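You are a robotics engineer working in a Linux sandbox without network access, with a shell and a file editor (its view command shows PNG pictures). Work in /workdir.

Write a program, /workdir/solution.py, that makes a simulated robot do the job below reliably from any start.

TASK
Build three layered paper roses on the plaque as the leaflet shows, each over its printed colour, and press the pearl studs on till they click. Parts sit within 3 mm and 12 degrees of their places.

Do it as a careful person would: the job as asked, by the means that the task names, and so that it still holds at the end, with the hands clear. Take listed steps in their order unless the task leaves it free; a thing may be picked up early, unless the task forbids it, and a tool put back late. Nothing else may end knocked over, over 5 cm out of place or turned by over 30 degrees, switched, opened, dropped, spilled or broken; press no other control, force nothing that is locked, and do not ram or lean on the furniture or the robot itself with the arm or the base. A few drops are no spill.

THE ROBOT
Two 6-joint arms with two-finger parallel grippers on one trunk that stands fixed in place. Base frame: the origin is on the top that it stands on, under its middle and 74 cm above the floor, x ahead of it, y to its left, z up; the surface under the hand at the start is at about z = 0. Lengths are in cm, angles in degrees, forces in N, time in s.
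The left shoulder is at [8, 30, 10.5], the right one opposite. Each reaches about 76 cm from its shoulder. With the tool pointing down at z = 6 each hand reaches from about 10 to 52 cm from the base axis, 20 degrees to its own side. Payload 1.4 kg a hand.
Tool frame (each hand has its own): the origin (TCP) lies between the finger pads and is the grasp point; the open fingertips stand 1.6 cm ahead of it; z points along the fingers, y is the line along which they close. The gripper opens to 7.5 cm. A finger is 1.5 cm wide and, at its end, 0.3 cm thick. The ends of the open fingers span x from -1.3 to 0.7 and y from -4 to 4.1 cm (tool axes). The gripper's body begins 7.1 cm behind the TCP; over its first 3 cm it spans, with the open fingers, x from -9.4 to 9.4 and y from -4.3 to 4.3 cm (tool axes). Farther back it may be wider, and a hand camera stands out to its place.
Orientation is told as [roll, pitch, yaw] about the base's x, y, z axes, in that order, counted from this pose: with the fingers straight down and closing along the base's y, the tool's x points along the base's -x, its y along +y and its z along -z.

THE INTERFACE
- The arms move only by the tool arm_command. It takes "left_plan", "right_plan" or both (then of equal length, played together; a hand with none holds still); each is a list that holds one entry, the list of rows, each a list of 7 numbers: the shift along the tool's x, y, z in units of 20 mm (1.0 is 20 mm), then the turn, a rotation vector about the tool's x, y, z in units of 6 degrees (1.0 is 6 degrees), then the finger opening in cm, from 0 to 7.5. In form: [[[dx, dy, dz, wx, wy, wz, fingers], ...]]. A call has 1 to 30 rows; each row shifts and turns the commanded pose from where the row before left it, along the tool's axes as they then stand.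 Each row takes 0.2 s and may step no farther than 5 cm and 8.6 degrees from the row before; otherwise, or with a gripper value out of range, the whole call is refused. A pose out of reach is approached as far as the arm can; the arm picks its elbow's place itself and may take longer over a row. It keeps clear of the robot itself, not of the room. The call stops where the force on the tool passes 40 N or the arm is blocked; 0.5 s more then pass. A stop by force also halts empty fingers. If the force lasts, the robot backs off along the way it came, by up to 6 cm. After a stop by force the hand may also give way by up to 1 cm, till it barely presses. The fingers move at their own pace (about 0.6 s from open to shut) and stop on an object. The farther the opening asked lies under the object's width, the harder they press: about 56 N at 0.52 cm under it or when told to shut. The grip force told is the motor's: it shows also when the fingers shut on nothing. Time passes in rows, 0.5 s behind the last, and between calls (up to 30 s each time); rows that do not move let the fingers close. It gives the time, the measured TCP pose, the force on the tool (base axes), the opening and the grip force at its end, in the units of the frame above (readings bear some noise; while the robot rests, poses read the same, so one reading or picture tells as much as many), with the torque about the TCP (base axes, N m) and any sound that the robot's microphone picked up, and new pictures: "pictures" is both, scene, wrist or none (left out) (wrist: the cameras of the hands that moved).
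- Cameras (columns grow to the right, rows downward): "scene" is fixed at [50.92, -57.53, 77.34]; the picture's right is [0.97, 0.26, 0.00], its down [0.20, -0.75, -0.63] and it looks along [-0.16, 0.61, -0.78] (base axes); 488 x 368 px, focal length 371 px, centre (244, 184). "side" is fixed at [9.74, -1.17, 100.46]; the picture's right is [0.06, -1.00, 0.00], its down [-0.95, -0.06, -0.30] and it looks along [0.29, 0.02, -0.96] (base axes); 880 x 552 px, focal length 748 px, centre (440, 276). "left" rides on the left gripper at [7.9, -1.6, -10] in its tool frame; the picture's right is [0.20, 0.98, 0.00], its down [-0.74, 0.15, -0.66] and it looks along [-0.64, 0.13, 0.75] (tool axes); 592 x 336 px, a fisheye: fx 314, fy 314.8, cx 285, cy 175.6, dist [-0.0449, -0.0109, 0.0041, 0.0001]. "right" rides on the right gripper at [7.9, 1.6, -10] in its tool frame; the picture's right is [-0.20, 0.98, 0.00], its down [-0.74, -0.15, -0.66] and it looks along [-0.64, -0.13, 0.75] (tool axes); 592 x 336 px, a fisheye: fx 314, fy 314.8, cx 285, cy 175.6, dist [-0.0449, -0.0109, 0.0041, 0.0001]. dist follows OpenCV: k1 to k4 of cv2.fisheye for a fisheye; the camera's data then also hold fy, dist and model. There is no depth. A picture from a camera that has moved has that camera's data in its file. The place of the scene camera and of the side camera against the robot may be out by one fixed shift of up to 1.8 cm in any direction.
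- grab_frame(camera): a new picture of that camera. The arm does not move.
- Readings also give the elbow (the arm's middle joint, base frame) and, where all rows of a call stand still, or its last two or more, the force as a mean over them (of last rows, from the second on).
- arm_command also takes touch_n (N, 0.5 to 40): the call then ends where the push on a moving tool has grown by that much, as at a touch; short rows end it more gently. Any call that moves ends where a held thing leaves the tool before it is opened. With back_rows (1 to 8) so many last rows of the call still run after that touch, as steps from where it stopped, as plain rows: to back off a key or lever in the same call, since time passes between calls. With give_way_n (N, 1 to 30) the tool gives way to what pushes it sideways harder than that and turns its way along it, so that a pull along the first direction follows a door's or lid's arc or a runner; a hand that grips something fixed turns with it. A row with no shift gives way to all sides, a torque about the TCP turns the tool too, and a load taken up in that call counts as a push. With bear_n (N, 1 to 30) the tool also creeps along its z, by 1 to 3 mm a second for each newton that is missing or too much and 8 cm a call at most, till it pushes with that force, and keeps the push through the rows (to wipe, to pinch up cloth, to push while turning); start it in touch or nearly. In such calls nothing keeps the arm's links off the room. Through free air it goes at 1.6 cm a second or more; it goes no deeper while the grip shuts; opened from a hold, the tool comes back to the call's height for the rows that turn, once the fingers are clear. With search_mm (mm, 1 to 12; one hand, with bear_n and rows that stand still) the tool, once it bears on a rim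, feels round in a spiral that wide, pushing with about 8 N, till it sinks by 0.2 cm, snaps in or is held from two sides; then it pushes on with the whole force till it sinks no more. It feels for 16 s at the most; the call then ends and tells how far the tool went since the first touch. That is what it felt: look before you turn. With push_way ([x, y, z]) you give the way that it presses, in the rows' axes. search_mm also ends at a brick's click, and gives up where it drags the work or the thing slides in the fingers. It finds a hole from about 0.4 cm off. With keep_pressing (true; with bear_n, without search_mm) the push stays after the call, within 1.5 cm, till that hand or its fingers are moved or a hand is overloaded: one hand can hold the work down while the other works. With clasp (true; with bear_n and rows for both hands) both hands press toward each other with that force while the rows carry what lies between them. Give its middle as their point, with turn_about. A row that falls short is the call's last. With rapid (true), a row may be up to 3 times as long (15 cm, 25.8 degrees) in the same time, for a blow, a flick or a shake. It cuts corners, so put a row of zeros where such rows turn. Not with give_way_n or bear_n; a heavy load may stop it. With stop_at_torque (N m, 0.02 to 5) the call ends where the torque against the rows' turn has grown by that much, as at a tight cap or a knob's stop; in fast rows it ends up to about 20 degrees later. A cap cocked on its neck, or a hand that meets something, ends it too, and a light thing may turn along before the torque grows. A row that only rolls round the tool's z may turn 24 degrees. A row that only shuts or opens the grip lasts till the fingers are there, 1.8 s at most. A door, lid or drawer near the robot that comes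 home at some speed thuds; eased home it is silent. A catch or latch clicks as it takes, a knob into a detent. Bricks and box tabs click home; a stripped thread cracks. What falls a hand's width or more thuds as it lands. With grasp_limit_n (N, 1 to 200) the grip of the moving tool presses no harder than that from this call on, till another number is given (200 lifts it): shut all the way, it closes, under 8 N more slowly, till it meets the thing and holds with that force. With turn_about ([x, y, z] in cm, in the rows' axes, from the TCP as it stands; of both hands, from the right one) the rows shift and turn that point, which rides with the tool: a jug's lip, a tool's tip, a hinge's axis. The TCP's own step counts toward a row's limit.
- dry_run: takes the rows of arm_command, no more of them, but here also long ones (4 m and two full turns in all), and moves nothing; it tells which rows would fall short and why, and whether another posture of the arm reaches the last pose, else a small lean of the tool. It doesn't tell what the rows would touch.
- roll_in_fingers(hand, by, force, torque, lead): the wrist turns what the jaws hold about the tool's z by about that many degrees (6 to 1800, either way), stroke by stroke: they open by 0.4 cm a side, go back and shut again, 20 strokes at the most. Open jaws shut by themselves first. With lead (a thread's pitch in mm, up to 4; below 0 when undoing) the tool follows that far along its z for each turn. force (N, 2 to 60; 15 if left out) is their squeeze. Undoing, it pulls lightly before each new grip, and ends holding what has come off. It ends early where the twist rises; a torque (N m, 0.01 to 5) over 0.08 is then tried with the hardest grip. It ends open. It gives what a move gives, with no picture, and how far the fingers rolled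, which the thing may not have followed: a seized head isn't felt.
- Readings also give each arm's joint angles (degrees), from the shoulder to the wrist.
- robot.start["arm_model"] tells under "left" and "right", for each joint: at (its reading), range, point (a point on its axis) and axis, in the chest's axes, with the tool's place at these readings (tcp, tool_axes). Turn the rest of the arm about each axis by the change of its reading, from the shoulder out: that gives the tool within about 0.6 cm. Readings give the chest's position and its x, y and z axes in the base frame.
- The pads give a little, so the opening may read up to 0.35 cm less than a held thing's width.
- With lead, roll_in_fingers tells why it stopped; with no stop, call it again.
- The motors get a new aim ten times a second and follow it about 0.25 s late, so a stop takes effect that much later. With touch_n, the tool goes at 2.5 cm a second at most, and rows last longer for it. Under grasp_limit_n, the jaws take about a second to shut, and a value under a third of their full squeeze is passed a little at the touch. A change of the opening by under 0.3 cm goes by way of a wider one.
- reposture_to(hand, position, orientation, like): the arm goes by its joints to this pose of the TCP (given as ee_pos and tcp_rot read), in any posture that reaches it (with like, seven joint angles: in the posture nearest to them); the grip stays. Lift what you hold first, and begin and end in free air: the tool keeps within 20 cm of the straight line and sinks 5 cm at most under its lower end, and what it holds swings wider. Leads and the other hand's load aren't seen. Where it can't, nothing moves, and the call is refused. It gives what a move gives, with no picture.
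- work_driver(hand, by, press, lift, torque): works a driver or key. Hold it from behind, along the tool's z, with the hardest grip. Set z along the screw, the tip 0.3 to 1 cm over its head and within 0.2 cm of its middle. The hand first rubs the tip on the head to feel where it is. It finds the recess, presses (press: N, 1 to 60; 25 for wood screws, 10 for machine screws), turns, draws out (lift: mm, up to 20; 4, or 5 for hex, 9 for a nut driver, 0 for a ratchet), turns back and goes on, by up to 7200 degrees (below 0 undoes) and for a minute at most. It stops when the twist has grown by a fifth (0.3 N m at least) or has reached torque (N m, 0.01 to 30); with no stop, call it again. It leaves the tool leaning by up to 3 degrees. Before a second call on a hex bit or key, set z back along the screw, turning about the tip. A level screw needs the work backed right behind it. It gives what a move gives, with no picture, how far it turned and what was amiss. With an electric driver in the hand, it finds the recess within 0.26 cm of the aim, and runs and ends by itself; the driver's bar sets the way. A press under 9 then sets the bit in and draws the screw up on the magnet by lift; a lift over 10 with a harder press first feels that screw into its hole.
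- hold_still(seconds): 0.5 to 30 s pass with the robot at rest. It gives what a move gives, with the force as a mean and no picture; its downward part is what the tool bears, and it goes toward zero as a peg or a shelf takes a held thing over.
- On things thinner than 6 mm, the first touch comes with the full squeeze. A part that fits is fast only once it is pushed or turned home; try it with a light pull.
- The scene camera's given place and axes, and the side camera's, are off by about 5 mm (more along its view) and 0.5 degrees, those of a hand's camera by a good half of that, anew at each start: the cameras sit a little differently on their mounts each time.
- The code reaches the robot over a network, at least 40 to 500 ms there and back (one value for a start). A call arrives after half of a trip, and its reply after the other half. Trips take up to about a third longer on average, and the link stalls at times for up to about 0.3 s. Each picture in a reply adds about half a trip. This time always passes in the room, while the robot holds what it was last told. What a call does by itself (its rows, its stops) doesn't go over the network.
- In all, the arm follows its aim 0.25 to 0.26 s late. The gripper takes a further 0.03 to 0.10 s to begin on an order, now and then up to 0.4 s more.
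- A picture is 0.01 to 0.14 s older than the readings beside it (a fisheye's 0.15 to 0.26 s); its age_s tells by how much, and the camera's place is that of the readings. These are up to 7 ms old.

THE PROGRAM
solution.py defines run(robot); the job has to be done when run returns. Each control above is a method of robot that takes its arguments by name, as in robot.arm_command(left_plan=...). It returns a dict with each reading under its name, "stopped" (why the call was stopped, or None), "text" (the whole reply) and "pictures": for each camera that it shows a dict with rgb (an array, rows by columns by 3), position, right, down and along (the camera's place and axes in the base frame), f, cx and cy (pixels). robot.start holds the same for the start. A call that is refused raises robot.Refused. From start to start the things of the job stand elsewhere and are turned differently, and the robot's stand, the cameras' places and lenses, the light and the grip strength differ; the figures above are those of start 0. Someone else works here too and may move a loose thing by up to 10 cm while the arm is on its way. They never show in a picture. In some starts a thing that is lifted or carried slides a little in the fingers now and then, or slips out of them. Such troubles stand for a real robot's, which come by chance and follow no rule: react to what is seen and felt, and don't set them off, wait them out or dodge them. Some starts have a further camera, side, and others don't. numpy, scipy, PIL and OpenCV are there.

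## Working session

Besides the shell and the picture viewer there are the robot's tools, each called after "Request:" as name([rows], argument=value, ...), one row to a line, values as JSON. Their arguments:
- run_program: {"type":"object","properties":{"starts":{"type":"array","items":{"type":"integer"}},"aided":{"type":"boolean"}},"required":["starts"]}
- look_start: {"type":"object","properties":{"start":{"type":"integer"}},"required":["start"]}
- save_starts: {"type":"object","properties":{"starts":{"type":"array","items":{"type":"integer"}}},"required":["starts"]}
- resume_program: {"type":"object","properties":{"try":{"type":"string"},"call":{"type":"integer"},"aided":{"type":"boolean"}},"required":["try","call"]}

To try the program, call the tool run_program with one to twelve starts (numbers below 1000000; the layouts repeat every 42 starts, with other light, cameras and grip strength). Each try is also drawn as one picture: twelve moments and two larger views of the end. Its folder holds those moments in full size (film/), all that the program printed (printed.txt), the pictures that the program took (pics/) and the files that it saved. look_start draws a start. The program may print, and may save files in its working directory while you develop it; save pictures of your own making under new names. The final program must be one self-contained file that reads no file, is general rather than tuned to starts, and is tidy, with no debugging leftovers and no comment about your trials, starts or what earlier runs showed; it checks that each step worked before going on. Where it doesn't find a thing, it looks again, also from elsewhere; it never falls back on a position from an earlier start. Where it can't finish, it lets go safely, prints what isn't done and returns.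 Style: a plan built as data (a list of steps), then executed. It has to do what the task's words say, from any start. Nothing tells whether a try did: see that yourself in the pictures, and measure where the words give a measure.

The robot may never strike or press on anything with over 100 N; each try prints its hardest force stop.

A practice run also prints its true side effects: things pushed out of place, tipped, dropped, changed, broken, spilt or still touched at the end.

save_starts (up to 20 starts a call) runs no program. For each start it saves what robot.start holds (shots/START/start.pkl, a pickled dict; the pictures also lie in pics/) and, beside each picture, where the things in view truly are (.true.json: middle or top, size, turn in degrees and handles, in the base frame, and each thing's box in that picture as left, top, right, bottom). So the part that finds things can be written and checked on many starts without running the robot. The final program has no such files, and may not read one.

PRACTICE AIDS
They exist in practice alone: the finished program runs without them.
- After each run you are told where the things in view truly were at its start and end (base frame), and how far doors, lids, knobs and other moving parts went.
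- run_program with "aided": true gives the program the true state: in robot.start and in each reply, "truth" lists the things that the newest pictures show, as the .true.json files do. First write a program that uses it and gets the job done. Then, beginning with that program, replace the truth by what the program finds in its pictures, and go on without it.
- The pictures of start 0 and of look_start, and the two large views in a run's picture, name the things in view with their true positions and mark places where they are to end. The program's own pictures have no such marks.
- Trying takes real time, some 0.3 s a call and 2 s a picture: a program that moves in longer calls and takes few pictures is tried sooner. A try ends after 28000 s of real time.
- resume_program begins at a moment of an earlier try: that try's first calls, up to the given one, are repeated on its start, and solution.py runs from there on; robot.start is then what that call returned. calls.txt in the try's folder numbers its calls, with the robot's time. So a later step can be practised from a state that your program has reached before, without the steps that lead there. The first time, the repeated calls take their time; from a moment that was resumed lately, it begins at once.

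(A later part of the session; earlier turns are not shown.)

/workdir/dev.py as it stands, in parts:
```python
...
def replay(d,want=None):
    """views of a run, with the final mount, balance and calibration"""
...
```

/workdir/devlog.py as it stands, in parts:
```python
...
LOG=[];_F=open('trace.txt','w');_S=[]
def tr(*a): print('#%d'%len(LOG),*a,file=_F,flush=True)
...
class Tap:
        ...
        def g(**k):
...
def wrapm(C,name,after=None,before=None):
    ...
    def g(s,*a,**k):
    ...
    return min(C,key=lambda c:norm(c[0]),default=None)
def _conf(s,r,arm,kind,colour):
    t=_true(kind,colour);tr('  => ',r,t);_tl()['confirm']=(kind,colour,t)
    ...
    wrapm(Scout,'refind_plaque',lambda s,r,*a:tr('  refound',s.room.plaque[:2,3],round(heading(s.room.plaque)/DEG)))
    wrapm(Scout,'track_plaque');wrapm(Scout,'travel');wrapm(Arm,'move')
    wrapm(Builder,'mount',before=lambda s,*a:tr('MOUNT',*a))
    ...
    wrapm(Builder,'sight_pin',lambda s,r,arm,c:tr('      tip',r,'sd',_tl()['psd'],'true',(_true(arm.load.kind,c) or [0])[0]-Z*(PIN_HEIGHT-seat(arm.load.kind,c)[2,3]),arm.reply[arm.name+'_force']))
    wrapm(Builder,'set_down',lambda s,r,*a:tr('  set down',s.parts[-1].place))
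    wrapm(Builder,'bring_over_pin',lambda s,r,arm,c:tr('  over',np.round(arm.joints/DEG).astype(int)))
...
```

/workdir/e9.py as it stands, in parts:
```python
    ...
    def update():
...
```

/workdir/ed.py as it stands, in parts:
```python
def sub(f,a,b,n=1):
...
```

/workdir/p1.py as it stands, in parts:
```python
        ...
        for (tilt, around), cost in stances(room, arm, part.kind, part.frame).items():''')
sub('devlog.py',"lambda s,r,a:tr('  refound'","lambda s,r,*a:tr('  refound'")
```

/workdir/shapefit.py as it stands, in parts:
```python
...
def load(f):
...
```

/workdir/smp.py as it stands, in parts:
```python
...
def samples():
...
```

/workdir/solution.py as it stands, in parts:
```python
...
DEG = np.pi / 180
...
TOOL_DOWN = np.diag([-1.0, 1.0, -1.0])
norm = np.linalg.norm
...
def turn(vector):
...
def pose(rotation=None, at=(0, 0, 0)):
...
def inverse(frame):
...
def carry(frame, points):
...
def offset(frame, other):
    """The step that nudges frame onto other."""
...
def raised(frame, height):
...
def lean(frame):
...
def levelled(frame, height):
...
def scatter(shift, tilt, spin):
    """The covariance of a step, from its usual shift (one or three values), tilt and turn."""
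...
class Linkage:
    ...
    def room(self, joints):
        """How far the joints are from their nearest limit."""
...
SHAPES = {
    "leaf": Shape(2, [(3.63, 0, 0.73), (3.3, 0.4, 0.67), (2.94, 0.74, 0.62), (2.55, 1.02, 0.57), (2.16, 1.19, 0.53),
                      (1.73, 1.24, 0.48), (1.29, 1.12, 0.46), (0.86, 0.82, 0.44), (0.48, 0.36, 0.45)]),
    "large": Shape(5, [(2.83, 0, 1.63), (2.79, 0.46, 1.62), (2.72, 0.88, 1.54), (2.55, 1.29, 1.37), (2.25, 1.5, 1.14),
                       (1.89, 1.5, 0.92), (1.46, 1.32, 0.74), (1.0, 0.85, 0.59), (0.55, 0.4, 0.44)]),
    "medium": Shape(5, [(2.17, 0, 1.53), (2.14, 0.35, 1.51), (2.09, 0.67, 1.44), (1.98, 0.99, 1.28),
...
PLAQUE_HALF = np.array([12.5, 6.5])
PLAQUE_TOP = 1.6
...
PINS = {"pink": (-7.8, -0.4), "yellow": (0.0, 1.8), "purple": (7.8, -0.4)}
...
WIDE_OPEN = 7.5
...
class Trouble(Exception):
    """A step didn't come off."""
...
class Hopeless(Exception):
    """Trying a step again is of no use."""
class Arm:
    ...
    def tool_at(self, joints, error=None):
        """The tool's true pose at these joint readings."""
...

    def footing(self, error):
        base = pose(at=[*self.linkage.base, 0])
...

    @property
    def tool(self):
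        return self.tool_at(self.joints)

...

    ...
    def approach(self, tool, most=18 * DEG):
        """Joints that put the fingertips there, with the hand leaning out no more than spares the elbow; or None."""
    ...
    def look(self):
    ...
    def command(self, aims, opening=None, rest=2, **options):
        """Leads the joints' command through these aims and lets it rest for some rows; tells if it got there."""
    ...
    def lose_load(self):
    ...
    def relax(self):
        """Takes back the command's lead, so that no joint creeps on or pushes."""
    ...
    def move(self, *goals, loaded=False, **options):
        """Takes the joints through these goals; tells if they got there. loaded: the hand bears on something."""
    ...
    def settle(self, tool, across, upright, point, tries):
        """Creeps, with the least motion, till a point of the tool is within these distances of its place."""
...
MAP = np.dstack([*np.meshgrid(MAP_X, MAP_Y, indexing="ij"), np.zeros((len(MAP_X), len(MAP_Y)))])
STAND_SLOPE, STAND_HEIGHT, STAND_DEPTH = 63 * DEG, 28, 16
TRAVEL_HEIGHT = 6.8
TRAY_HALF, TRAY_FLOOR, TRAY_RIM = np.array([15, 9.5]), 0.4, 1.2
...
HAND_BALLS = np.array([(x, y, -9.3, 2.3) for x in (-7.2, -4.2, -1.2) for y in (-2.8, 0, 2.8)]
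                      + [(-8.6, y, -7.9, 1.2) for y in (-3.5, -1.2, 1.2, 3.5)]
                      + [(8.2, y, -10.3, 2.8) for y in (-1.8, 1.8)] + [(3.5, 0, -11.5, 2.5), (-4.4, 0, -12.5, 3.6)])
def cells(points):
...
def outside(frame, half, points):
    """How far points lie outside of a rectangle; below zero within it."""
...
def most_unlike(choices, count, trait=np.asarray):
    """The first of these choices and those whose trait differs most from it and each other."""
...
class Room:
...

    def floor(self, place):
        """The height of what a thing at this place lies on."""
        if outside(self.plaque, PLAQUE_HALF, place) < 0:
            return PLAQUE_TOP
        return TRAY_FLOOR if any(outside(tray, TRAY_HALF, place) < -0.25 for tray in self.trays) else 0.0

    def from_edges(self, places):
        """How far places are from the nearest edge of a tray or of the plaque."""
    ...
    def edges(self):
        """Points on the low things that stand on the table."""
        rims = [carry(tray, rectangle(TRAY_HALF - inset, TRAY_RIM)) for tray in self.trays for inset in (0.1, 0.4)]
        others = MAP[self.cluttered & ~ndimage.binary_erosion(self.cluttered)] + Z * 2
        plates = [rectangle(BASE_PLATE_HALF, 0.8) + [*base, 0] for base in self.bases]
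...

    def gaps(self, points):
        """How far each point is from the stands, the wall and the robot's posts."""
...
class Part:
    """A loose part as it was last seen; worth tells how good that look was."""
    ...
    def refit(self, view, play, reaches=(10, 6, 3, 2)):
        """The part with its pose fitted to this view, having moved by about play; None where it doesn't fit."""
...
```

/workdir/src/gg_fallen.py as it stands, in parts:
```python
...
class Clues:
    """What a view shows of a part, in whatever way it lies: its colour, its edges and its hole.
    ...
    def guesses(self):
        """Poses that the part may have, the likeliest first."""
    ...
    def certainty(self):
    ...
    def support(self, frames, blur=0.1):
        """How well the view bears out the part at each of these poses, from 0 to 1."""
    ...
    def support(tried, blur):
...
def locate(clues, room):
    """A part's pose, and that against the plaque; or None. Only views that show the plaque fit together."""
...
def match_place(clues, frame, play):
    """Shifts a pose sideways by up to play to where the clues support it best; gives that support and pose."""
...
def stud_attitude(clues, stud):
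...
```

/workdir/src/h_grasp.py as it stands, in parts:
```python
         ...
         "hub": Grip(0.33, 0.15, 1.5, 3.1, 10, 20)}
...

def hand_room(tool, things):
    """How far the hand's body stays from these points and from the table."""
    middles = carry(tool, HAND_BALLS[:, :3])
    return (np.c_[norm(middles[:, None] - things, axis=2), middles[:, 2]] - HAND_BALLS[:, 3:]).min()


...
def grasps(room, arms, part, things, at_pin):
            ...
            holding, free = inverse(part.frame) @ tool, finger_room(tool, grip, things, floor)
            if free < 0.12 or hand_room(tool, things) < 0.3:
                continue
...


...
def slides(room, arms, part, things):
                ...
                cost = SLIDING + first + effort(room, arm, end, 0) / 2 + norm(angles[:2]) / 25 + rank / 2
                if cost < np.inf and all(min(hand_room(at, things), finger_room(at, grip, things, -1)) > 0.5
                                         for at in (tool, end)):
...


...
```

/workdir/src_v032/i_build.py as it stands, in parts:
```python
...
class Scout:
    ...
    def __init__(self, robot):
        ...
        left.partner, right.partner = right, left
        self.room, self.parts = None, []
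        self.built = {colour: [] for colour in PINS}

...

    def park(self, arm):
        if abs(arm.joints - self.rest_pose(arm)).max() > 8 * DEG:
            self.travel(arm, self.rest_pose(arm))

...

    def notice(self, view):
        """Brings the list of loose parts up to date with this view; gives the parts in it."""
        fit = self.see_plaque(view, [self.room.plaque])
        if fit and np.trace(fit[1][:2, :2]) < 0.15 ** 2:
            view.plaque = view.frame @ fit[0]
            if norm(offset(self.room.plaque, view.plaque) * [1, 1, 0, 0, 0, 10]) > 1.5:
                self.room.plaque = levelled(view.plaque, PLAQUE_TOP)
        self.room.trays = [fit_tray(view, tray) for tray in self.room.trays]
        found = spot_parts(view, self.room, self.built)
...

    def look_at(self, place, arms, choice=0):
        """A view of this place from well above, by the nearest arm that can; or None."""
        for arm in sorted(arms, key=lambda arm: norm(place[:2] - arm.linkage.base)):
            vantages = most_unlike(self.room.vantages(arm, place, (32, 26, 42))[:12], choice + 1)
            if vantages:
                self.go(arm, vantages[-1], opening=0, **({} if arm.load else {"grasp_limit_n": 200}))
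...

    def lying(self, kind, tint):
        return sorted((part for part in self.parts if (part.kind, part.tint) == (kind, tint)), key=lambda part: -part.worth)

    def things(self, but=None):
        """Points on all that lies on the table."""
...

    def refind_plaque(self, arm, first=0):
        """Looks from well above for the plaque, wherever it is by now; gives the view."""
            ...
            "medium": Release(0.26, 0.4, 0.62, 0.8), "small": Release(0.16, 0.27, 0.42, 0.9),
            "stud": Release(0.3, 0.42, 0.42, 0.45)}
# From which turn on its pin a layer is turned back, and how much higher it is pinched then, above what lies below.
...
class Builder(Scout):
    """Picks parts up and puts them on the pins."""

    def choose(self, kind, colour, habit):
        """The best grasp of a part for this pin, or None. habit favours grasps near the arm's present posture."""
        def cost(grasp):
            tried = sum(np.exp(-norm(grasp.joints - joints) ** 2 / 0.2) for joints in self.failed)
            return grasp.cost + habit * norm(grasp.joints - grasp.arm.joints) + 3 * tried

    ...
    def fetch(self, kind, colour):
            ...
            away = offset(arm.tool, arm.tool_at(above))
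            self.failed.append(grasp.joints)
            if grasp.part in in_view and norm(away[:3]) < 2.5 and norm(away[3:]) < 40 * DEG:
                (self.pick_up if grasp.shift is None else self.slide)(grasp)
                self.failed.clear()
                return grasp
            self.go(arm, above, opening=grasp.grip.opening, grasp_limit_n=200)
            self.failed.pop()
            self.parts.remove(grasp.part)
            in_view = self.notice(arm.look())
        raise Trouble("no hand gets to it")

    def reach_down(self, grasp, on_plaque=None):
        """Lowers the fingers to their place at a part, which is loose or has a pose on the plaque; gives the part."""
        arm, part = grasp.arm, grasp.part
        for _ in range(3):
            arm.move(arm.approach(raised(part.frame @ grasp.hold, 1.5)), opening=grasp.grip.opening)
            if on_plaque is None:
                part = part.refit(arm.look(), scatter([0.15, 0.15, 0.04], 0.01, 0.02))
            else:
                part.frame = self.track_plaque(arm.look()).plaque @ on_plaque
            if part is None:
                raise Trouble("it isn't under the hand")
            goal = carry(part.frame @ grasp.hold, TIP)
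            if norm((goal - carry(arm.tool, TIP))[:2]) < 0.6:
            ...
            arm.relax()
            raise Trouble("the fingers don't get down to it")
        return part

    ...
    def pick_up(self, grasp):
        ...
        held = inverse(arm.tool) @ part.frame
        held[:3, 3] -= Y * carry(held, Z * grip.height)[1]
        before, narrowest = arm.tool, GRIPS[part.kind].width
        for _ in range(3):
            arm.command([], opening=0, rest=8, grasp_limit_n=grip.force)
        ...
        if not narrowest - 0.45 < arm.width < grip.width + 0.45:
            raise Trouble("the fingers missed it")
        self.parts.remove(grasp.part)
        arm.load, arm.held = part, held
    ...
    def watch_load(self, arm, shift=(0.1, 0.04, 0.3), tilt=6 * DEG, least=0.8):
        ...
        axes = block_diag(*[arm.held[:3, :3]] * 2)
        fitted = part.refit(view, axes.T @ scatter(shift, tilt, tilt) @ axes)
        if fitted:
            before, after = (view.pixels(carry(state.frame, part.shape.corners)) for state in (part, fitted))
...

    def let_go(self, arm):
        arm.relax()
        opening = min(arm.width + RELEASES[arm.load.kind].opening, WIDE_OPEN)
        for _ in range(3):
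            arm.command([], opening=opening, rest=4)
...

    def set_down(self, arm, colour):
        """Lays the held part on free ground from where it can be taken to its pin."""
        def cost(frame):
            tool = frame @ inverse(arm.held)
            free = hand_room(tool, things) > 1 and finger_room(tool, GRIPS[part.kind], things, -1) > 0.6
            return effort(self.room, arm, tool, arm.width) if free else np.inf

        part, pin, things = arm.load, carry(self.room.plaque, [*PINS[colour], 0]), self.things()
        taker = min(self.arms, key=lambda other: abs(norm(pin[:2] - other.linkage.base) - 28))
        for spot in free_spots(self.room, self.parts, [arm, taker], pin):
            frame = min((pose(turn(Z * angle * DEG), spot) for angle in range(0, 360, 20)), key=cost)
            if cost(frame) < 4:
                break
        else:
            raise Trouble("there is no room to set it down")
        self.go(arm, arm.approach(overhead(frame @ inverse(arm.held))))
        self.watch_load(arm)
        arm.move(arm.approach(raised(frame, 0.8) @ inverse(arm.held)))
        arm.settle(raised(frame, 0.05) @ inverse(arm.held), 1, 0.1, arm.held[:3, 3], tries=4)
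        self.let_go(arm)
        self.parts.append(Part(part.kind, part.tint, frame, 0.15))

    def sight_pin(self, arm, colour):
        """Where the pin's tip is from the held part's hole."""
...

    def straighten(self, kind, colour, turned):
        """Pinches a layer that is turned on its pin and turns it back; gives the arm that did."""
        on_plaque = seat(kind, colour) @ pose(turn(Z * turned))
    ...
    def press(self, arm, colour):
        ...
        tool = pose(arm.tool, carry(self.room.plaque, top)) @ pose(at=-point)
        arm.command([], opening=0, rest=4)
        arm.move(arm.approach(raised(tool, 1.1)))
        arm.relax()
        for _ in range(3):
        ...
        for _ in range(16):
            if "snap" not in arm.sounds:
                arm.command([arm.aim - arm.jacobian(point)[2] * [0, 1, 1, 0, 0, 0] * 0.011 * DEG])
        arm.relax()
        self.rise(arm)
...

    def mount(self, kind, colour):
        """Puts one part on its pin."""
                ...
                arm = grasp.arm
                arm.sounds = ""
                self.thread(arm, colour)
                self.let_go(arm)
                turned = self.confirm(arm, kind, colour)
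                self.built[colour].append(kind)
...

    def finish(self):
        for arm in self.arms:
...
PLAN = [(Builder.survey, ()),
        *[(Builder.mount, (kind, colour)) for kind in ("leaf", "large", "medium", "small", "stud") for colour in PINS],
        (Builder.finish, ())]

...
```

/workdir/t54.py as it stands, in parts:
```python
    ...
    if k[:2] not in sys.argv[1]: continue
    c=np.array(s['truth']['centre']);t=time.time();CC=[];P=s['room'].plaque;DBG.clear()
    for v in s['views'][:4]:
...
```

```bash
cd /workdir && python - <<'E'
from ed import sub
sub('h','''def hand_room(tool, things):
    """How far the hand's body stays from these points and from the table."""
    middles = carry(tool, HAND_BALLS[:, :3])
    return (np.c_[norm(middles[:, None] - things, axis=2), middles[:, 2]] - HAND_BALLS[:, 3:]).min()
''','''def hand_room(room, tool, things):
    """How far the hand's body stays from these points and from what is under it."""
    middles = carry(tool, HAND_BALLS[:, :3])
    ground = np.maximum(room.floor(middles), CLUTTER_HEIGHT * room.cluttered[cells(middles)])
    return (np.c_[norm(middles[:, None] - things, axis=2), middles[:, 2] - ground] - HAND_BALLS[:, 3:]).min()
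''')
sub('h','hand_room(tool, things) < 0.3','hand_room(room, tool, things) < 0.3')
sub('h','hand_room(at, things)','hand_room(room, at, things)')
sub('f','''    def floor(self, place):
        """The height of what a thing at this place lies on."""
        if outside(self.plaque, PLAQUE_HALF, place) < 0:
            return PLAQUE_TOP
        return TRAY_FLOOR if any(outside(tray, TRAY_HALF, place) < -0.25 for tray in self.trays) else 0.0
''','''    def floor(self, places):
        """The height of what things at these places lie on."""
        trays = [TRAY_FLOOR * (outside(tray, TRAY_HALF, places) < -0.25) for tray in self.trays]
        return np.max([PLAQUE_TOP * (outside(self.plaque, PLAQUE_HALF, places) < 0), *trays], axis=0)
''')
sub('f','(self.cluttered)] + Z * 2','(self.cluttered)] + Z * CLUTTER_HEIGHT')
sub('f','TRAVEL_HEIGHT = 6.8','TRAVEL_HEIGHT, CLUTTER_HEIGHT = 6.8, 2')
# ---- scout
sub('i','self.room, self.parts = None, []','self.room, self.parts, self.missed = None, [], []')
sub('i','''    def notice(self, view):
        """Brings the list of loose parts up to date with this view; gives the parts in it."""
        fit = self.see_plaque(view, [self.room.plaque])
        if fit and np.trace(fit[1][:2, :2]) < 0.15 ** 2:
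            view.plaque = view.frame @ fit[0]
            if norm(offset(self.room.plaque, view.plaque) * [1, 1, 0, 0, 0, 10]) > 1.5:
                self.room.plaque = levelled(view.plaque, PLAQUE_TOP)
''','''    def notice_plaque(self, view):
        """Notes the plaque's pose in this view, if it is clearly seen; tells if so."""
        fit = self.see_plaque(view, [self.room.plaque])
        if fit and np.trace(fit[1][:2, :2]) < 0.15 ** 2:
            view.plaque = view.frame @ fit[0]
            if norm(offset(self.room.plaque, view.plaque) * [1, 1, 0, 0, 0, 10]) > 1.5:
                self.room.plaque = levelled(view.plaque, PLAQUE_TOP)
        return view.plaque is not None

    def notice(self, view):
        """Brings the list of loose parts up to date with this view; gives the parts in it."""
        self.notice_plaque(view)
''')
sub('i','''    def look_at(self, place, arms, choice=0):
        """A view of this place from well above, by the nearest arm that can; or None."""
        for arm in sorted(arms, key=lambda arm: norm(place[:2] - arm.linkage.base)):
            vantages = most_unlike(self.room.vantages(arm, place, (32, 26, 42))[:12], choice + 1)
''','''    def look_at(self, place, arms, choice=0, distances=(32, 26, 42)):
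        """A view of this place from above, by the handiest arm that can; or None. Each choice is from elsewhere."""
        for arm in sorted(arms, key=lambda arm: abs(norm(place[:2] - arm.linkage.base) - 25)):
            vantages = most_unlike(self.room.vantages(arm, place, distances)[:20], choice + 1, arm.eye_at)
''')
sub('e','''    def footing(self''','''    def eye_at(self, joints):
        return carry(self.tool_at(joints), self.mount[:3, 3])

    def footing(self''')
s=open('src/i_build.py').read()
a,b=s.index('    def things(self'),s.index('    def refind_plaque')
s=s[:a]+'''    def mounted(self):
        return [Part(kind, tint_of(kind, colour), self.room.plaque @ seat(kind, colour), 1)
                for colour, kinds in self.built.items() for kind in kinds]

    def things(self, but=None):
        """Points on all that lies on the table."""
        loose = [carry(part.frame, part.shape.corners) for part in self.parts if part is not but]
        roses = [carry(part.frame, part.shape.solid) for part in self.mounted()]
        return np.concatenate([self.room.edges(), *loose, *roses])

    def gather_clues(self, kind, tint, near, least):
        """Looks for a part near a place from at least so many sides, and from more where there is a sign of it."""
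        def may_lie(places):
            apart = (norm(places[:, None] - others, axis=2) > 1.3).all(1)
            on_table = self.room.top[cells(places)] & (self.room.gaps(places) > 0)
            return apart & on_table & (norm(places - near, axis=1) < 15)

        others = np.reshape([part.place for part in self.parts + self.mounted() if part.is_a(kind, tint)], (-1, 3))
        clues, place = [], near
        for choice in range(6):
            view = self.look_at(place, self.arms, choice, (25, 30, 38))
            if view is None:
                break
            if self.notice_plaque(view):
                view.frame = self.room.plaque @ inverse(view.plaque) @ view.frame
            clues.append(Clues(view, SHAPES[kind], tint, may_lie))
            best, joined = max(clues, key=Clues.certainty), sum(one.view.plaque is not None for one in clues)
            if best.certainty() > 0.7:
                place, least = best.guesses[0][:3, 3], 6 if 0 < joined < 3 else 4
            if len(clues) >= least:
                break
        return clues

    def examine(self, kind, tint, near, least=5):
        """Finds a part that may lie in any way near a place; gives it, or None."""
        self.parts = [part for part in self.parts if not part.is_a(kind, tint) or norm((part.place - near)[:2]) > 2.5]
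        clues = self.gather_clues(kind, tint, near, least)
        found = clues and locate(clues, self.room)
        if not found:
            return None
        part = Part(kind, tint, found[0], 1, True, found[1])
        off_plaque = outside(self.room.plaque, PLAQUE_HALF, part.place) > part.shape.radius
        if kind == "stud" and off_plaque and self.room.from_edges(part.place) > 2:
            turned = stud_attitude(clues, part)
            part.frame, part.by_plaque = part.frame @ turned, None
        missed = any(norm((other.place - part.place)[:2]) < 2 for other in self.missed if other.is_a(kind, tint))
        if off_plaque and lean(part.frame) < 8 * DEG and not missed:
            part = Part(kind, tint, levelled(part.frame, self.room.floor(part.place)), 0.15)
        self.parts = [other for other in self.parts if other.tint != tint or norm(other.place - part.place) > 2]
        self.parts.append(part)
        return part

    def follow(self, part, view):
        """Gives a fallen part its pose against the hand in this view; tells if it is still there."""
        with_plaque = part.by_plaque is not None and self.notice_plaque(view)
        frame, play = (view.plaque @ part.by_plaque, 0.15) if with_plaque else (part.frame, 1.4)
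        support, part.frame = match_place(Clues(view, part.shape, part.tint), frame, play)
        return support > 0.45

    def search(self, kind, tint, near):
        """Looks for a part: where it was missed, at others of its tint that were poorly seen, then all over."""
        missed = [part.place for part in self.missed if part.is_a(kind, tint)]
        if any(self.examine(kind, tint, place, 3) for place in most_unlike(missed[::-1], 3)):
            return
        doubtful = [part.place for part in self.parts if part.tint == tint and part.worth < 0.1]
        grid = [place for place in MAP[40::40, 20::40].reshape(-1, 3) if self.room.top[cells(place)]]
        grid.sort(key=lambda place: norm(place - near))
        stops = [(near, 0), (near, 1)] + [(place, 0) for place in doubtful + grid] + [(place, 1) for place in grid]
        for place, choice in stops:
            view = self.look_at(place, self.arms, choice)
            if view and self.notice(view) and self.lying(kind, tint):
                return
        if not any(self.examine(kind, tint, place, 2) for place in [self.room.plaque[:3, 3], *grid]):
            raise Hopeless("it isn't to be found")

'''+s[b:]
a,b=s.index('    def mount(self'),s.index('    def finish(self')
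s=s[:a]+'''    def fell_onto_pin(self, kind, colour, place):
        """Looks for a part that was lost near this place; tells if it has come to sit on its pin."""
        part = self.examine(kind, tint_of(kind, colour), place)
        if part is None or part.by_plaque is None:
            return False
        away = offset(seat(kind, colour), part.by_plaque)
        if norm(away[:2]) > 0.4 or away[2] > 0.55 or lean(part.frame) > 12 * DEG:
            return False
        self.parts.remove(part)
        return True

    def mount(self, kind, colour, lost_at=None):
        """Puts one part on its pin."""
        if len(self.built[colour]) != list(SHAPES).index(kind):
            raise Hopeless("the part below it is missing")
        self.last_seen, self.failed = self.room.plaque[:3, 3], []
        for _ in range(16):
            try:
                self.back_off(colour)
                if lost_at is not None and self.fell_onto_pin(kind, colour, lost_at):
                    break
                lost_at = None
                grasp = self.fetch(kind, colour)
                if grasp.direct:
                    grasp.arm.sounds = ""
                    self.thread(grasp.arm, colour)
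                    self.let_go(grasp.arm)
                    self.clicked[colour] = kind == "stud" and "snap" in grasp.arm.sounds
                    self.confirm(grasp.arm, kind, colour)
                    break
                if grasp.part.by_plaque is not None and self.built[colour]:
                    with contextlib.suppress(Hopeless):
                        self.secure(self.built[colour][-1], colour)
            except Trouble as trouble:
                print(f"{colour} {kind}: {trouble}; trying again")
                if isinstance(trouble, Dropped):
                    self.last_seen = lost_at = trouble.place
        else:
            self.back_off(colour)
            raise Hopeless("it didn't get on its pin")
        self.built[colour].append(kind)

    def secure(self, kind, colour):
        """Makes sure that a rose's top part is still on its pin; turns it back or presses it home if need be."""
        if kind not in self.built[colour]:
            raise Hopeless("it isn't on its pin")
        for _ in range(5):
            try:
                self.back_off(colour)
                arm = self.go_over_pin(kind, colour)
                turned = self.confirm(arm, kind, colour)
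                if self.clicked[colour] if kind == "stud" else abs(turned) < STRAIGHTENING[kind][0]:
                    return
                if kind == "stud":
                    self.press(arm, colour)
                else:
                    self.straighten(kind, colour, turned)
            except Trouble as trouble:
                print(f"{colour} {kind}: {trouble}; trying again")
                if isinstance(trouble, Dropped):
                    self.built[colour].pop()
                    self.mount(kind, colour, trouble.place)
        raise Hopeless("it doesn't sit as it should")

'''+s[b:]
a,b=s.index('    def set_down(self'),s.index('    def sight_pin')
s=s[:a]+'''    def set_down(self, arm, colour):
        """Lays the held part on free ground from where it can be taken to its pin, as upright as the hand can."""
        part, pin, things = arm.load, carry(self.room.plaque, [*PINS[colour], 0]), self.things()
        taker = min(self.arms, key=lambda other: abs(norm(pin[:2] - other.linkage.base) - 28))
        ways = []
        for spot in free_spots(self.room, self.parts, [arm, taker], pin):
            ways += ways_down(self.room, arm, spot, things)
            cost, tool = min(ways, key=lambda way: way[0])
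            if cost < 4 + len(ways) / 800:
                break
        if not ways or cost == np.inf:
            raise Trouble("there is no room to set it down")
        floor = part.shape.bottom(tool @ arm.held)
        self.go(arm, arm.approach(overhead(tool)))
        self.watch_load(arm)
        tool = raised(tool, floor + (0.2 if part.fallen else 0.05) - part.shape.bottom(tool @ arm.held))
        arm.move(arm.approach(raised(tool, 0.75)))
        arm.settle(tool, 1, 0.1, arm.held[:3, 3], tries=4)
        frame = arm.tool @ arm.held
        self.let_go(arm, wide=lean(frame) > 40 * DEG)
        self.parts.append(Part(part.kind, part.tint, levelled(frame, floor), 0.15))

'''+s[b:]
open('src/i_build.py','w').write(s)
open('src/h_grasp.py','a').write('''

def ways_down(room, arm, spot, things):
    """The cost and the tool's pose for each way in which an arm can rest its load on this spot."""
    shape, needed, ways = arm.load.shape, righting_tilt(arm.held) / DEG, []
    grip = GRIPS[arm.load.kind]._replace(width=arm.width, opening=WIDE_OPEN if abs(needed) > 85 else arm.width + 1.5)
    for tilt, around in itertools.product({np.clip(needed, -most, most) for most in (22, 34, 42, 48, 54)},
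                                          range(0, 360, 20)):
        turned = pose(turn(Z * around * DEG) @ turn(Y * tilt * DEG) @ TOOL_DOWN)
        tool = pose(turned, spot - [*carry(turned @ arm.held, shape.middle)[:2], shape.bottom(turned @ arm.held)])
        cost = effort(room, arm, tool, arm.width) + (min(abs(needed), 48) - abs(tilt)) / 2
        free = cost < np.inf and hand_room(room, tool, things) > 0.5 and finger_room(tool, grip, things, -1) > 0.6
        ways.append((cost if free else np.inf, tool))
    return ways
''')
sub('g','''    @property
    def place(self):''','''    def is_a(self, kind, tint):
        return (self.kind, self.tint) == (kind, tint)

    @property
    def place(self):''')
sub('i','''        return sorted((part for part in self.parts if (part.kind, part.tint) == (kind, tint)), key=lambda part: -part.worth)
''','''        """The loose parts of this sort, the best seen first. One that has fallen has to be dealt with before all."""
        parts = sorted((part for part in self.parts if part.is_a(kind, tint)), key=lambda part: -part.worth)
        return [part for part in parts if part.fallen] or parts
''')
sub('i','''    def let_go(self, arm):
        arm.relax()
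        opening = min(arm.width + RELEASES[arm.load.kind].opening, WIDE_OPEN)
''','''    def let_go(self, arm, wide=False):
        arm.relax()
        opening = WIDE_OPEN if wide else min(arm.width + RELEASES[arm.load.kind].opening, WIDE_OPEN)
''')
sub('i','''    """Picks parts up and puts them on the pins."""
''','''    """Picks parts up and puts them on the pins."""

    def __init__(self, robot):
        super().__init__(robot)
        self.clicked = dict.fromkeys(PINS, False)
        self.last_seen, self.failed, self.first_held = None, [], None
''')
sub('i','''            self.failed.append(grasp.joints)
            if grasp.part in in_view and norm(away[:3]) < 2.5 and norm(away[3:]) < 40 * DEG:
                (self.pick_up if grasp.shift is None else self.slide)(grasp)
                self.failed.clear()
                return grasp
            self.go(arm, above, opening=grasp.grip.opening, grasp_limit_n=200)
            self.failed.pop()
            self.parts.remove(grasp.part)
            in_view = self.notice(arm.look())
        raise Trouble("no hand gets to it")
''','''            self.failed.append(grasp.joints)
            if grasp.part in in_view and norm(away[:3]) < 2.5 and norm(away[3:]) < 40 * DEG:
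                (self.pick_up if grasp.shift is None else self.slide)(grasp)
                self.failed.clear()
                return grasp
            self.go(arm, above, opening=grasp.grip.opening, grasp_limit_n=200)
            self.failed.pop()
            in_view = self.look_under(arm, grasp.part)
        raise Trouble("no hand gets to it")

    def look_under(self, arm, part):
        """Looks at a part that should be under the hand; gives the parts that are seen."""
        view = arm.look()
        if part.fallen and self.follow(part, view):
            return [part]
        self.parts.remove(part)
        found = self.notice(view)
        if not any(other.is_a(part.kind, part.tint) and norm(other.place - part.place) < 4 for other in found):
            self.missed.append(part)
        return found
''')
sub('i','''            if on_plaque is None:
                part = part.refit(arm.look(), scatter([0.15, 0.15, 0.04], 0.01, 0.02))
            else:
                part.frame = self.track_plaque(arm.look()).plaque @ on_plaque
            if part is None:
                raise Trouble("it isn't under the hand")
''','''            if on_plaque is not None:
                part.frame = self.track_plaque(arm.look()).plaque @ on_plaque
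            elif part.fallen:
                part = self.follow(part, arm.look()) and part
            else:
                part = part.refit(arm.look(), scatter([0.15, 0.15, 0.04], 0.01, 0.02))
            if not part:
                raise self.miss(grasp, "it isn't under the hand")
''')
sub('i','''            raise Trouble("the fingers don't get down to it")
''','''            raise self.miss(grasp, "the fingers don't get down to it")
''')
sub('i','''            raise Trouble("the fingers missed it")
''','''            raise self.miss(grasp, "the fingers missed it")
''')
sub('i','''    def reach_down(self''','''    def miss(self, grasp, text):
        """Gives the trouble of a grasp that failed. A fallen part, and any other at every second miss, is looked for anew."""
        if grasp.part in self.parts and (grasp.part.fallen or len(self.failed) % 2 == 0):
            self.parts.remove(grasp.part)
            self.missed.append(grasp.part)
        return Trouble(text)

    def reach_down(self''')
sub('i','''        held[:3, 3] -= Y * carry(held, Z * grip.height)[1]
        before, narrowest = arm.tool, GRIPS[part.kind].width
''','''        held[:3, 3] -= Y * carry(held, Z * grip.height)[1]
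        before, narrowest = arm.tool, min(grip.width, GRIPS[part.kind].width)
''')
sub('i','''        fitted = part.refit(view, axes.T @ scatter(shift, tilt, tilt) @ axes)
''','''        fitted = not part.fallen and part.refit(view, axes.T @ scatter(shift, tilt, tilt) @ axes)
''')
sub('i','''    def straighten(self''','''    def go_over_pin(self, kind, colour):
        """Takes the handiest hand, open, to above a pin; gives its arm."""
        frame = self.room.plaque @ on_tip(kind, colour)
        ways = [(cost + TILTS[way[0]] + 0.3 * abs(arm.joints[0] - self.rest_pose(arm)[0] + 2 * arm.linkage.side), way, arm)
                for arm in self.arms for way, cost in stances(self.room, arm, "stud", frame, fine=True).items()]
        if not ways:
            raise Trouble("no hand gets to the pin")
        _, way, arm = min(ways, key=lambda entry: entry[0])
        self.go(arm, arm.approach(overhead(frame @ hold("stud", *way))), opening=WIDE_OPEN, grasp_limit_n=200)
        return arm

    def straighten(self''')
sub('i','''        ways = [(cost + TILTS[way[0]] + 0.3 * abs(arm.joints[0] - self.rest_pose(arm)[0] + 2 * arm.linkage.side), way, arm)
''','''        ways = [(cost + TILTS[way[0]] + 0.8 * self.parked(arm), way, arm)
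''')
sub('i','''    def park(self, arm):
        if abs(arm.joints - self.rest_pose(arm)).max() > 8 * DEG:
''','''    def parked(self, arm):
        return abs(arm.joints - self.rest_pose(arm)).max() < 8 * DEG

    def park(self, arm):
        if not self.parked(arm):
''')
sub('i','''turns it back; gives the arm that did."""''','''turns it back."""''')
sub('i','''        self.let_go(arm)
        return arm
''','''        self.let_go(arm)
''')
sub('i','''        arm.command([], opening=0, rest=4)
        arm.move(arm.approach(raised(tool, 1.1)))
''','''        arm.sounds = ""
        arm.command([], opening=0, rest=6, grasp_limit_n=GRIPS["stud"].force)
        arm.move(arm.approach(raised(tool, 1.1)))
''')
sub('i','''        if "snap" not in arm.sounds:
            raise Trouble("the stud didn't click")
''','''        self.clicked[colour] = "snap" in arm.sounds
''')
sub('i','"stud": Release(0.3, 0.42, 0.42, 0.45)','"stud": Release(0.26, 0.4, 0.4, 0.45)')
sub('i','''        *[(Builder.mount, (kind, colour)) for kind in ("leaf", "large", "medium", "small", "stud") for colour in PINS],
''','''        *[(action, (kind, colour)) for kind in ("leaf", "large", "medium", "small")
          for action in (Builder.mount, Builder.secure) for colour in PINS],
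        *[(action, ("stud", colour)) for colour in PINS for action in (Builder.mount, Builder.secure)],
''')
sub('devlog.py','''    wrapm(Scout,'track_plaque')''','''    wrapm(Scout,'examine',lambda s,p,k,t,n,*a:tr('  EXAMINE',k,t,n,'->',p and (p.middle,round(lean(p.frame)/DEG),p.fallen,p.by_plaque is not None),_near(k,t,n if p is None else p.middle)))
    wrapm(Scout,'gather_clues',lambda s,C,*a:([c.view.log.update(guess=(a[0],a[1],inverse(c.view.frame)@c.guesses[0])) for c in C],tr('    clues',['%.2f%s'%(c.certainty(),'P'*(c.view.plaque is not None)) for c in C])))
    wrapm(Scout,'follow',lambda s,r,p,v:(v.log.setdefault('fits',[]).append((p.kind,p.tint,inverse(v.frame)@p.frame)),tr('    follow %.2f'%Clues(v,p.shape,p.tint).support(p.frame[None],.5)[0],v.plaque is not None,p.middle)))
    wrapm(Builder,'secure',before=lambda s,*a:tr('SECURE',*a))
    wrapm(Scout,'track_plaque')''')
sub('devlog.py','''def _conf(''','''def _near(k,t,p):
    T=[x for x in LOG[-1]['r'].get('truth',[]) if k in x['name'] and 'block' not in x['name'] and (k in('leaf','stud') or t in x['name'])]
    x=min(T,key=lambda x:norm(x['centre']-p),default=None);return x and (x['centre'],x['tilt'])
def _conf(''')
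sub('devlog.py',"tr('  set down',s.parts[-1].place)","tr('  set down',s.parts[-1].place,'tool lean %.0f part lean %.0f'%(180-lean(a[0].tool)/DEG,lean(a[0].tool@a[0].held)/DEG),np.round(a[0].joints/DEG),_near(s.parts[-1].kind,s.parts[-1].tint,s.parts[-1].place))")
E
cat > x_drop.py <<'E'
# development only: each part is dropped once near the plaque, instead of being threaded
_thread=Builder.thread;_done=set()
def _dropper(b,arm,colour):
    kind=arm.load.kind;rng=np.random.default_rng(len(LOG))
    if (kind,colour) in _done or rng.random()>DROP.get(kind,0): _done.add((kind,colour));return _thread(b,arm,colour)
    _done.add((kind,colour));own=rng.random()<.3
    p=carry(b.room.plaque,[*PINS[colour],0])+np.r_[rng.normal(size=2)*(.9 if own else 4),0]
    ang=min(range(-180,180,20),key=lambda a:effort(b.room,arm,pose(turn(Z*a*DEG),p+4*Z)@inverse(arm.held),3))
    b.go(arm,arm.approach(pose(turn(rng.normal(size=3)*.3*[1,1,0])@turn(Z*ang*DEG),p+6*Z)@inverse(arm.held),45*DEG))
    arm.command([],opening=7.5,rest=8);tr('  DEVDROP');arm.lose_load()
Builder.thread=_dropper
DROP=dict(leaf=.7,large=.7,medium=.7,small=.7,stud=.7)
E
cat src/*.py devlog.py x_drop.py > solution.py; python -c "import solution"; sed -i 's/DBG.clear()/pass/; s/,s\[.tint.\],\[\]))/,s["tint"]))/' t54.py; cat > t59.py <<'E'
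from smp import *
# offline: locate, grasps and ways down for samples
S=samples()
for i in map(int,sys.argv[1:]):
    s=S[i];A,V,LOG=replay('runs/'+s['run'],lambda n:False);k=s['kind'];b=Builder.__new__(Builder);b.arms=list(A.values());b.room=s['room'];b.parts=[];b.missed=[];b.built=s['built'];b.failed=[];b.can_take=lambda g:True
    def la(place,arms,choice,d):
        if choice>=len(s['views']): return None
        v=s['views'][choice];v.plaque=None;return v
    b.look_at=la;c=np.array(s['truth']['centre']);t=time.time();p=b.examine(k,s['tint'],c*[1,1,0]);col=s['tint'] if s['tint'] in PINS else 'pink'
    print(i,k,s['truth']['tilt'],p and (p.middle-c,round(lean(p.frame)/DEG),p.fallen),'%.0fs'%(time.time()-t),end=' ');t=time.time()
    if not p: print();continue
    print(b.follow(p,s['views'][0]),end=' ');g=b.choose(k,col,0)
    if not g: print('no grasp');continue
    arm=g.arm;arm.load,arm.held,arm.width=p,inverse(g.hold),g.grip.width
    print(arm.name,'%.1f'%g.cost,'rel %.0f'%(righting_tilt(arm.held)/DEG),np.round(g.joints/DEG),g.shift,'%.0fs'%(time.time()-t),end=' ');b.parts=[]
    W=[min(ways_down(b.room,arm,sp,b.things()),key=lambda w:w[0]) for sp in free_spots(b.room,[],[arm],c)[:6]];print([(round(w[0],1),round(lean(w[1]@arm.held)/DEG)) for w in W])
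E
python t59.py 0 1 3 4 6 8 15 16 17 18 22 24 28 2>&1 | sed 's/np.float64//g'
```

```text
0 stud 151 (array([ 0.013, -0.052, -0.09 ]), 0, False) 2s True right 11.0 rel -10 [ 4. 47. 57. 62.  0. -3.] None 1s [((0.0), 0), ((0.0), 0), ((0.0), 0), ((0.0), 0), ((0.0), 0), ((0.0), 0)]
1 medium 24 (array([-0.023,  0.287, -0.047]), 22, True) 14s True left 8.3 rel 8 [-43.  39.  69.  70.   3. -50.] [-1.768  1.768  0.   ] 5s [((0.0), 20), ((0.0), 20), ((0.0), 20), ((0.0), 20), ((0.0), 20), ((0.0), 20)]
3 small 16 (array([ 0.047,  0.275, -0.079]), 16, True) 10s True left 20.4 rel -20 [-31.  28.  87.  40. -24. -35.] None 1s [((0.0), 0), ((0.0), 0), ((0.5), 0), ((0.0), 0), ((0.9), 0), ((1.1), 0)]
4 small 56 (array([ 0.091,  0.227, -0.037]), 57, True) 10s True right 18.7 rel -20 [ 70.  32.  90.  56. -35.  98.] None 1s [((0.0), 0), ((0.0), 0), ((0.0), 0), ((0.6), 0), ((1.0), 0), ((0.3), 0)]
6 stud 93 (array([0.142, 0.314, 0.197]), 77, True) 1s True left 5.0 rel -55 [-74.  43.  73.  68.  23. -76.] None 1s [((7.5), 21), ((7.6), 21), ((8.9), 21), ((13.6), 33), ((8.9), 21), ((6.4), 13)]
8 medium 22 (array([ 0.146, -0.042, -0.09 ]), 23, True) 10s True right 5.1 rel 0 [ 66.  15. 106.  61. -21.   3.] None 1s [((0.0), 0), ((0.0), 0), ((0.0), 0), ((0.0), 0), ((0.0), 0), ((0.0), 0)]
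15 small 17 (array([ 0.023, -0.395, -0.139]), 17, True) 10s True left 17.2 rel 10 [-25.  22.  91.  61.  -9.  -5.] None 1s [((0.0), 0), ((0.0), 0), ((0.0), 0), ((0.0), 0), ((0.0), 0), ((0.0), 0)]
16 small 48 (array([ 1.513, -0.341, -0.175]), 48, True) 10s True right 4.5 rel 10 [35. 35. 79. 63. 39. 65.] None 1s [((0.0), 0), ((0.0), 0), ((0.0), 0), ((0.0), 0), ((0.0), 0), ((0.0), 0)]
17 stud 81 (array([ 0.486, -0.137,  0.01 ]), 0, False) 1s True left 19.3 rel -20 [ -9.  -2. 125.  55.  19.  91.] None 1s [((1.1), 0), ((0.7), 0), ((0.3), 0), ((1.1), 0), ((0.5), 0), ((0.0), 0)]
18 stud 0 (array([-0.225, -0.544,  0.104]), 0, True) 1s True left 3.1 rel -0 [-30.  36.  74.  68.  -2.  35.] None 2s [((0.0), 0), ((0.0), 0), ((0.0), 0), ((0.0), 0), ((0.0), 0), ((0.0), 0)]
22 stud 71 (array([0.107, 0.366, 0.097]), 0, True) 1s True left 3.0 rel 0 [-35.  10. 112.  61.  -0.   6.] None 1s [((0.0), 0), ((0.0), 0), ((0.0), 0), ((0.0), 0), ((0.0), 0), ((0.0), 0)]
24 small 15 (array([-0.123, -0.125, -0.042]), 13, True) 11s True left 11.4 rel 10 [-10.  15. 100.  64.  -6.  -6.] None 1s [((0.0), 0), ((0.0), 0), ((0.0), 0), ((0.0), 0), ((0.0), 0), ((0.0), 0)]
28 stud 93 (array([-0.204, -0.118,  0.01 ]), 0, False) 1s True left 14.4 rel -20 [-47.  22.  99.  41.   9.  24.] None 1s [((0.4), 0), ((0.0), 0), ((0.0), 0), ((0.0), 0), ((0.0), 0), ((0.6), 0)]
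```

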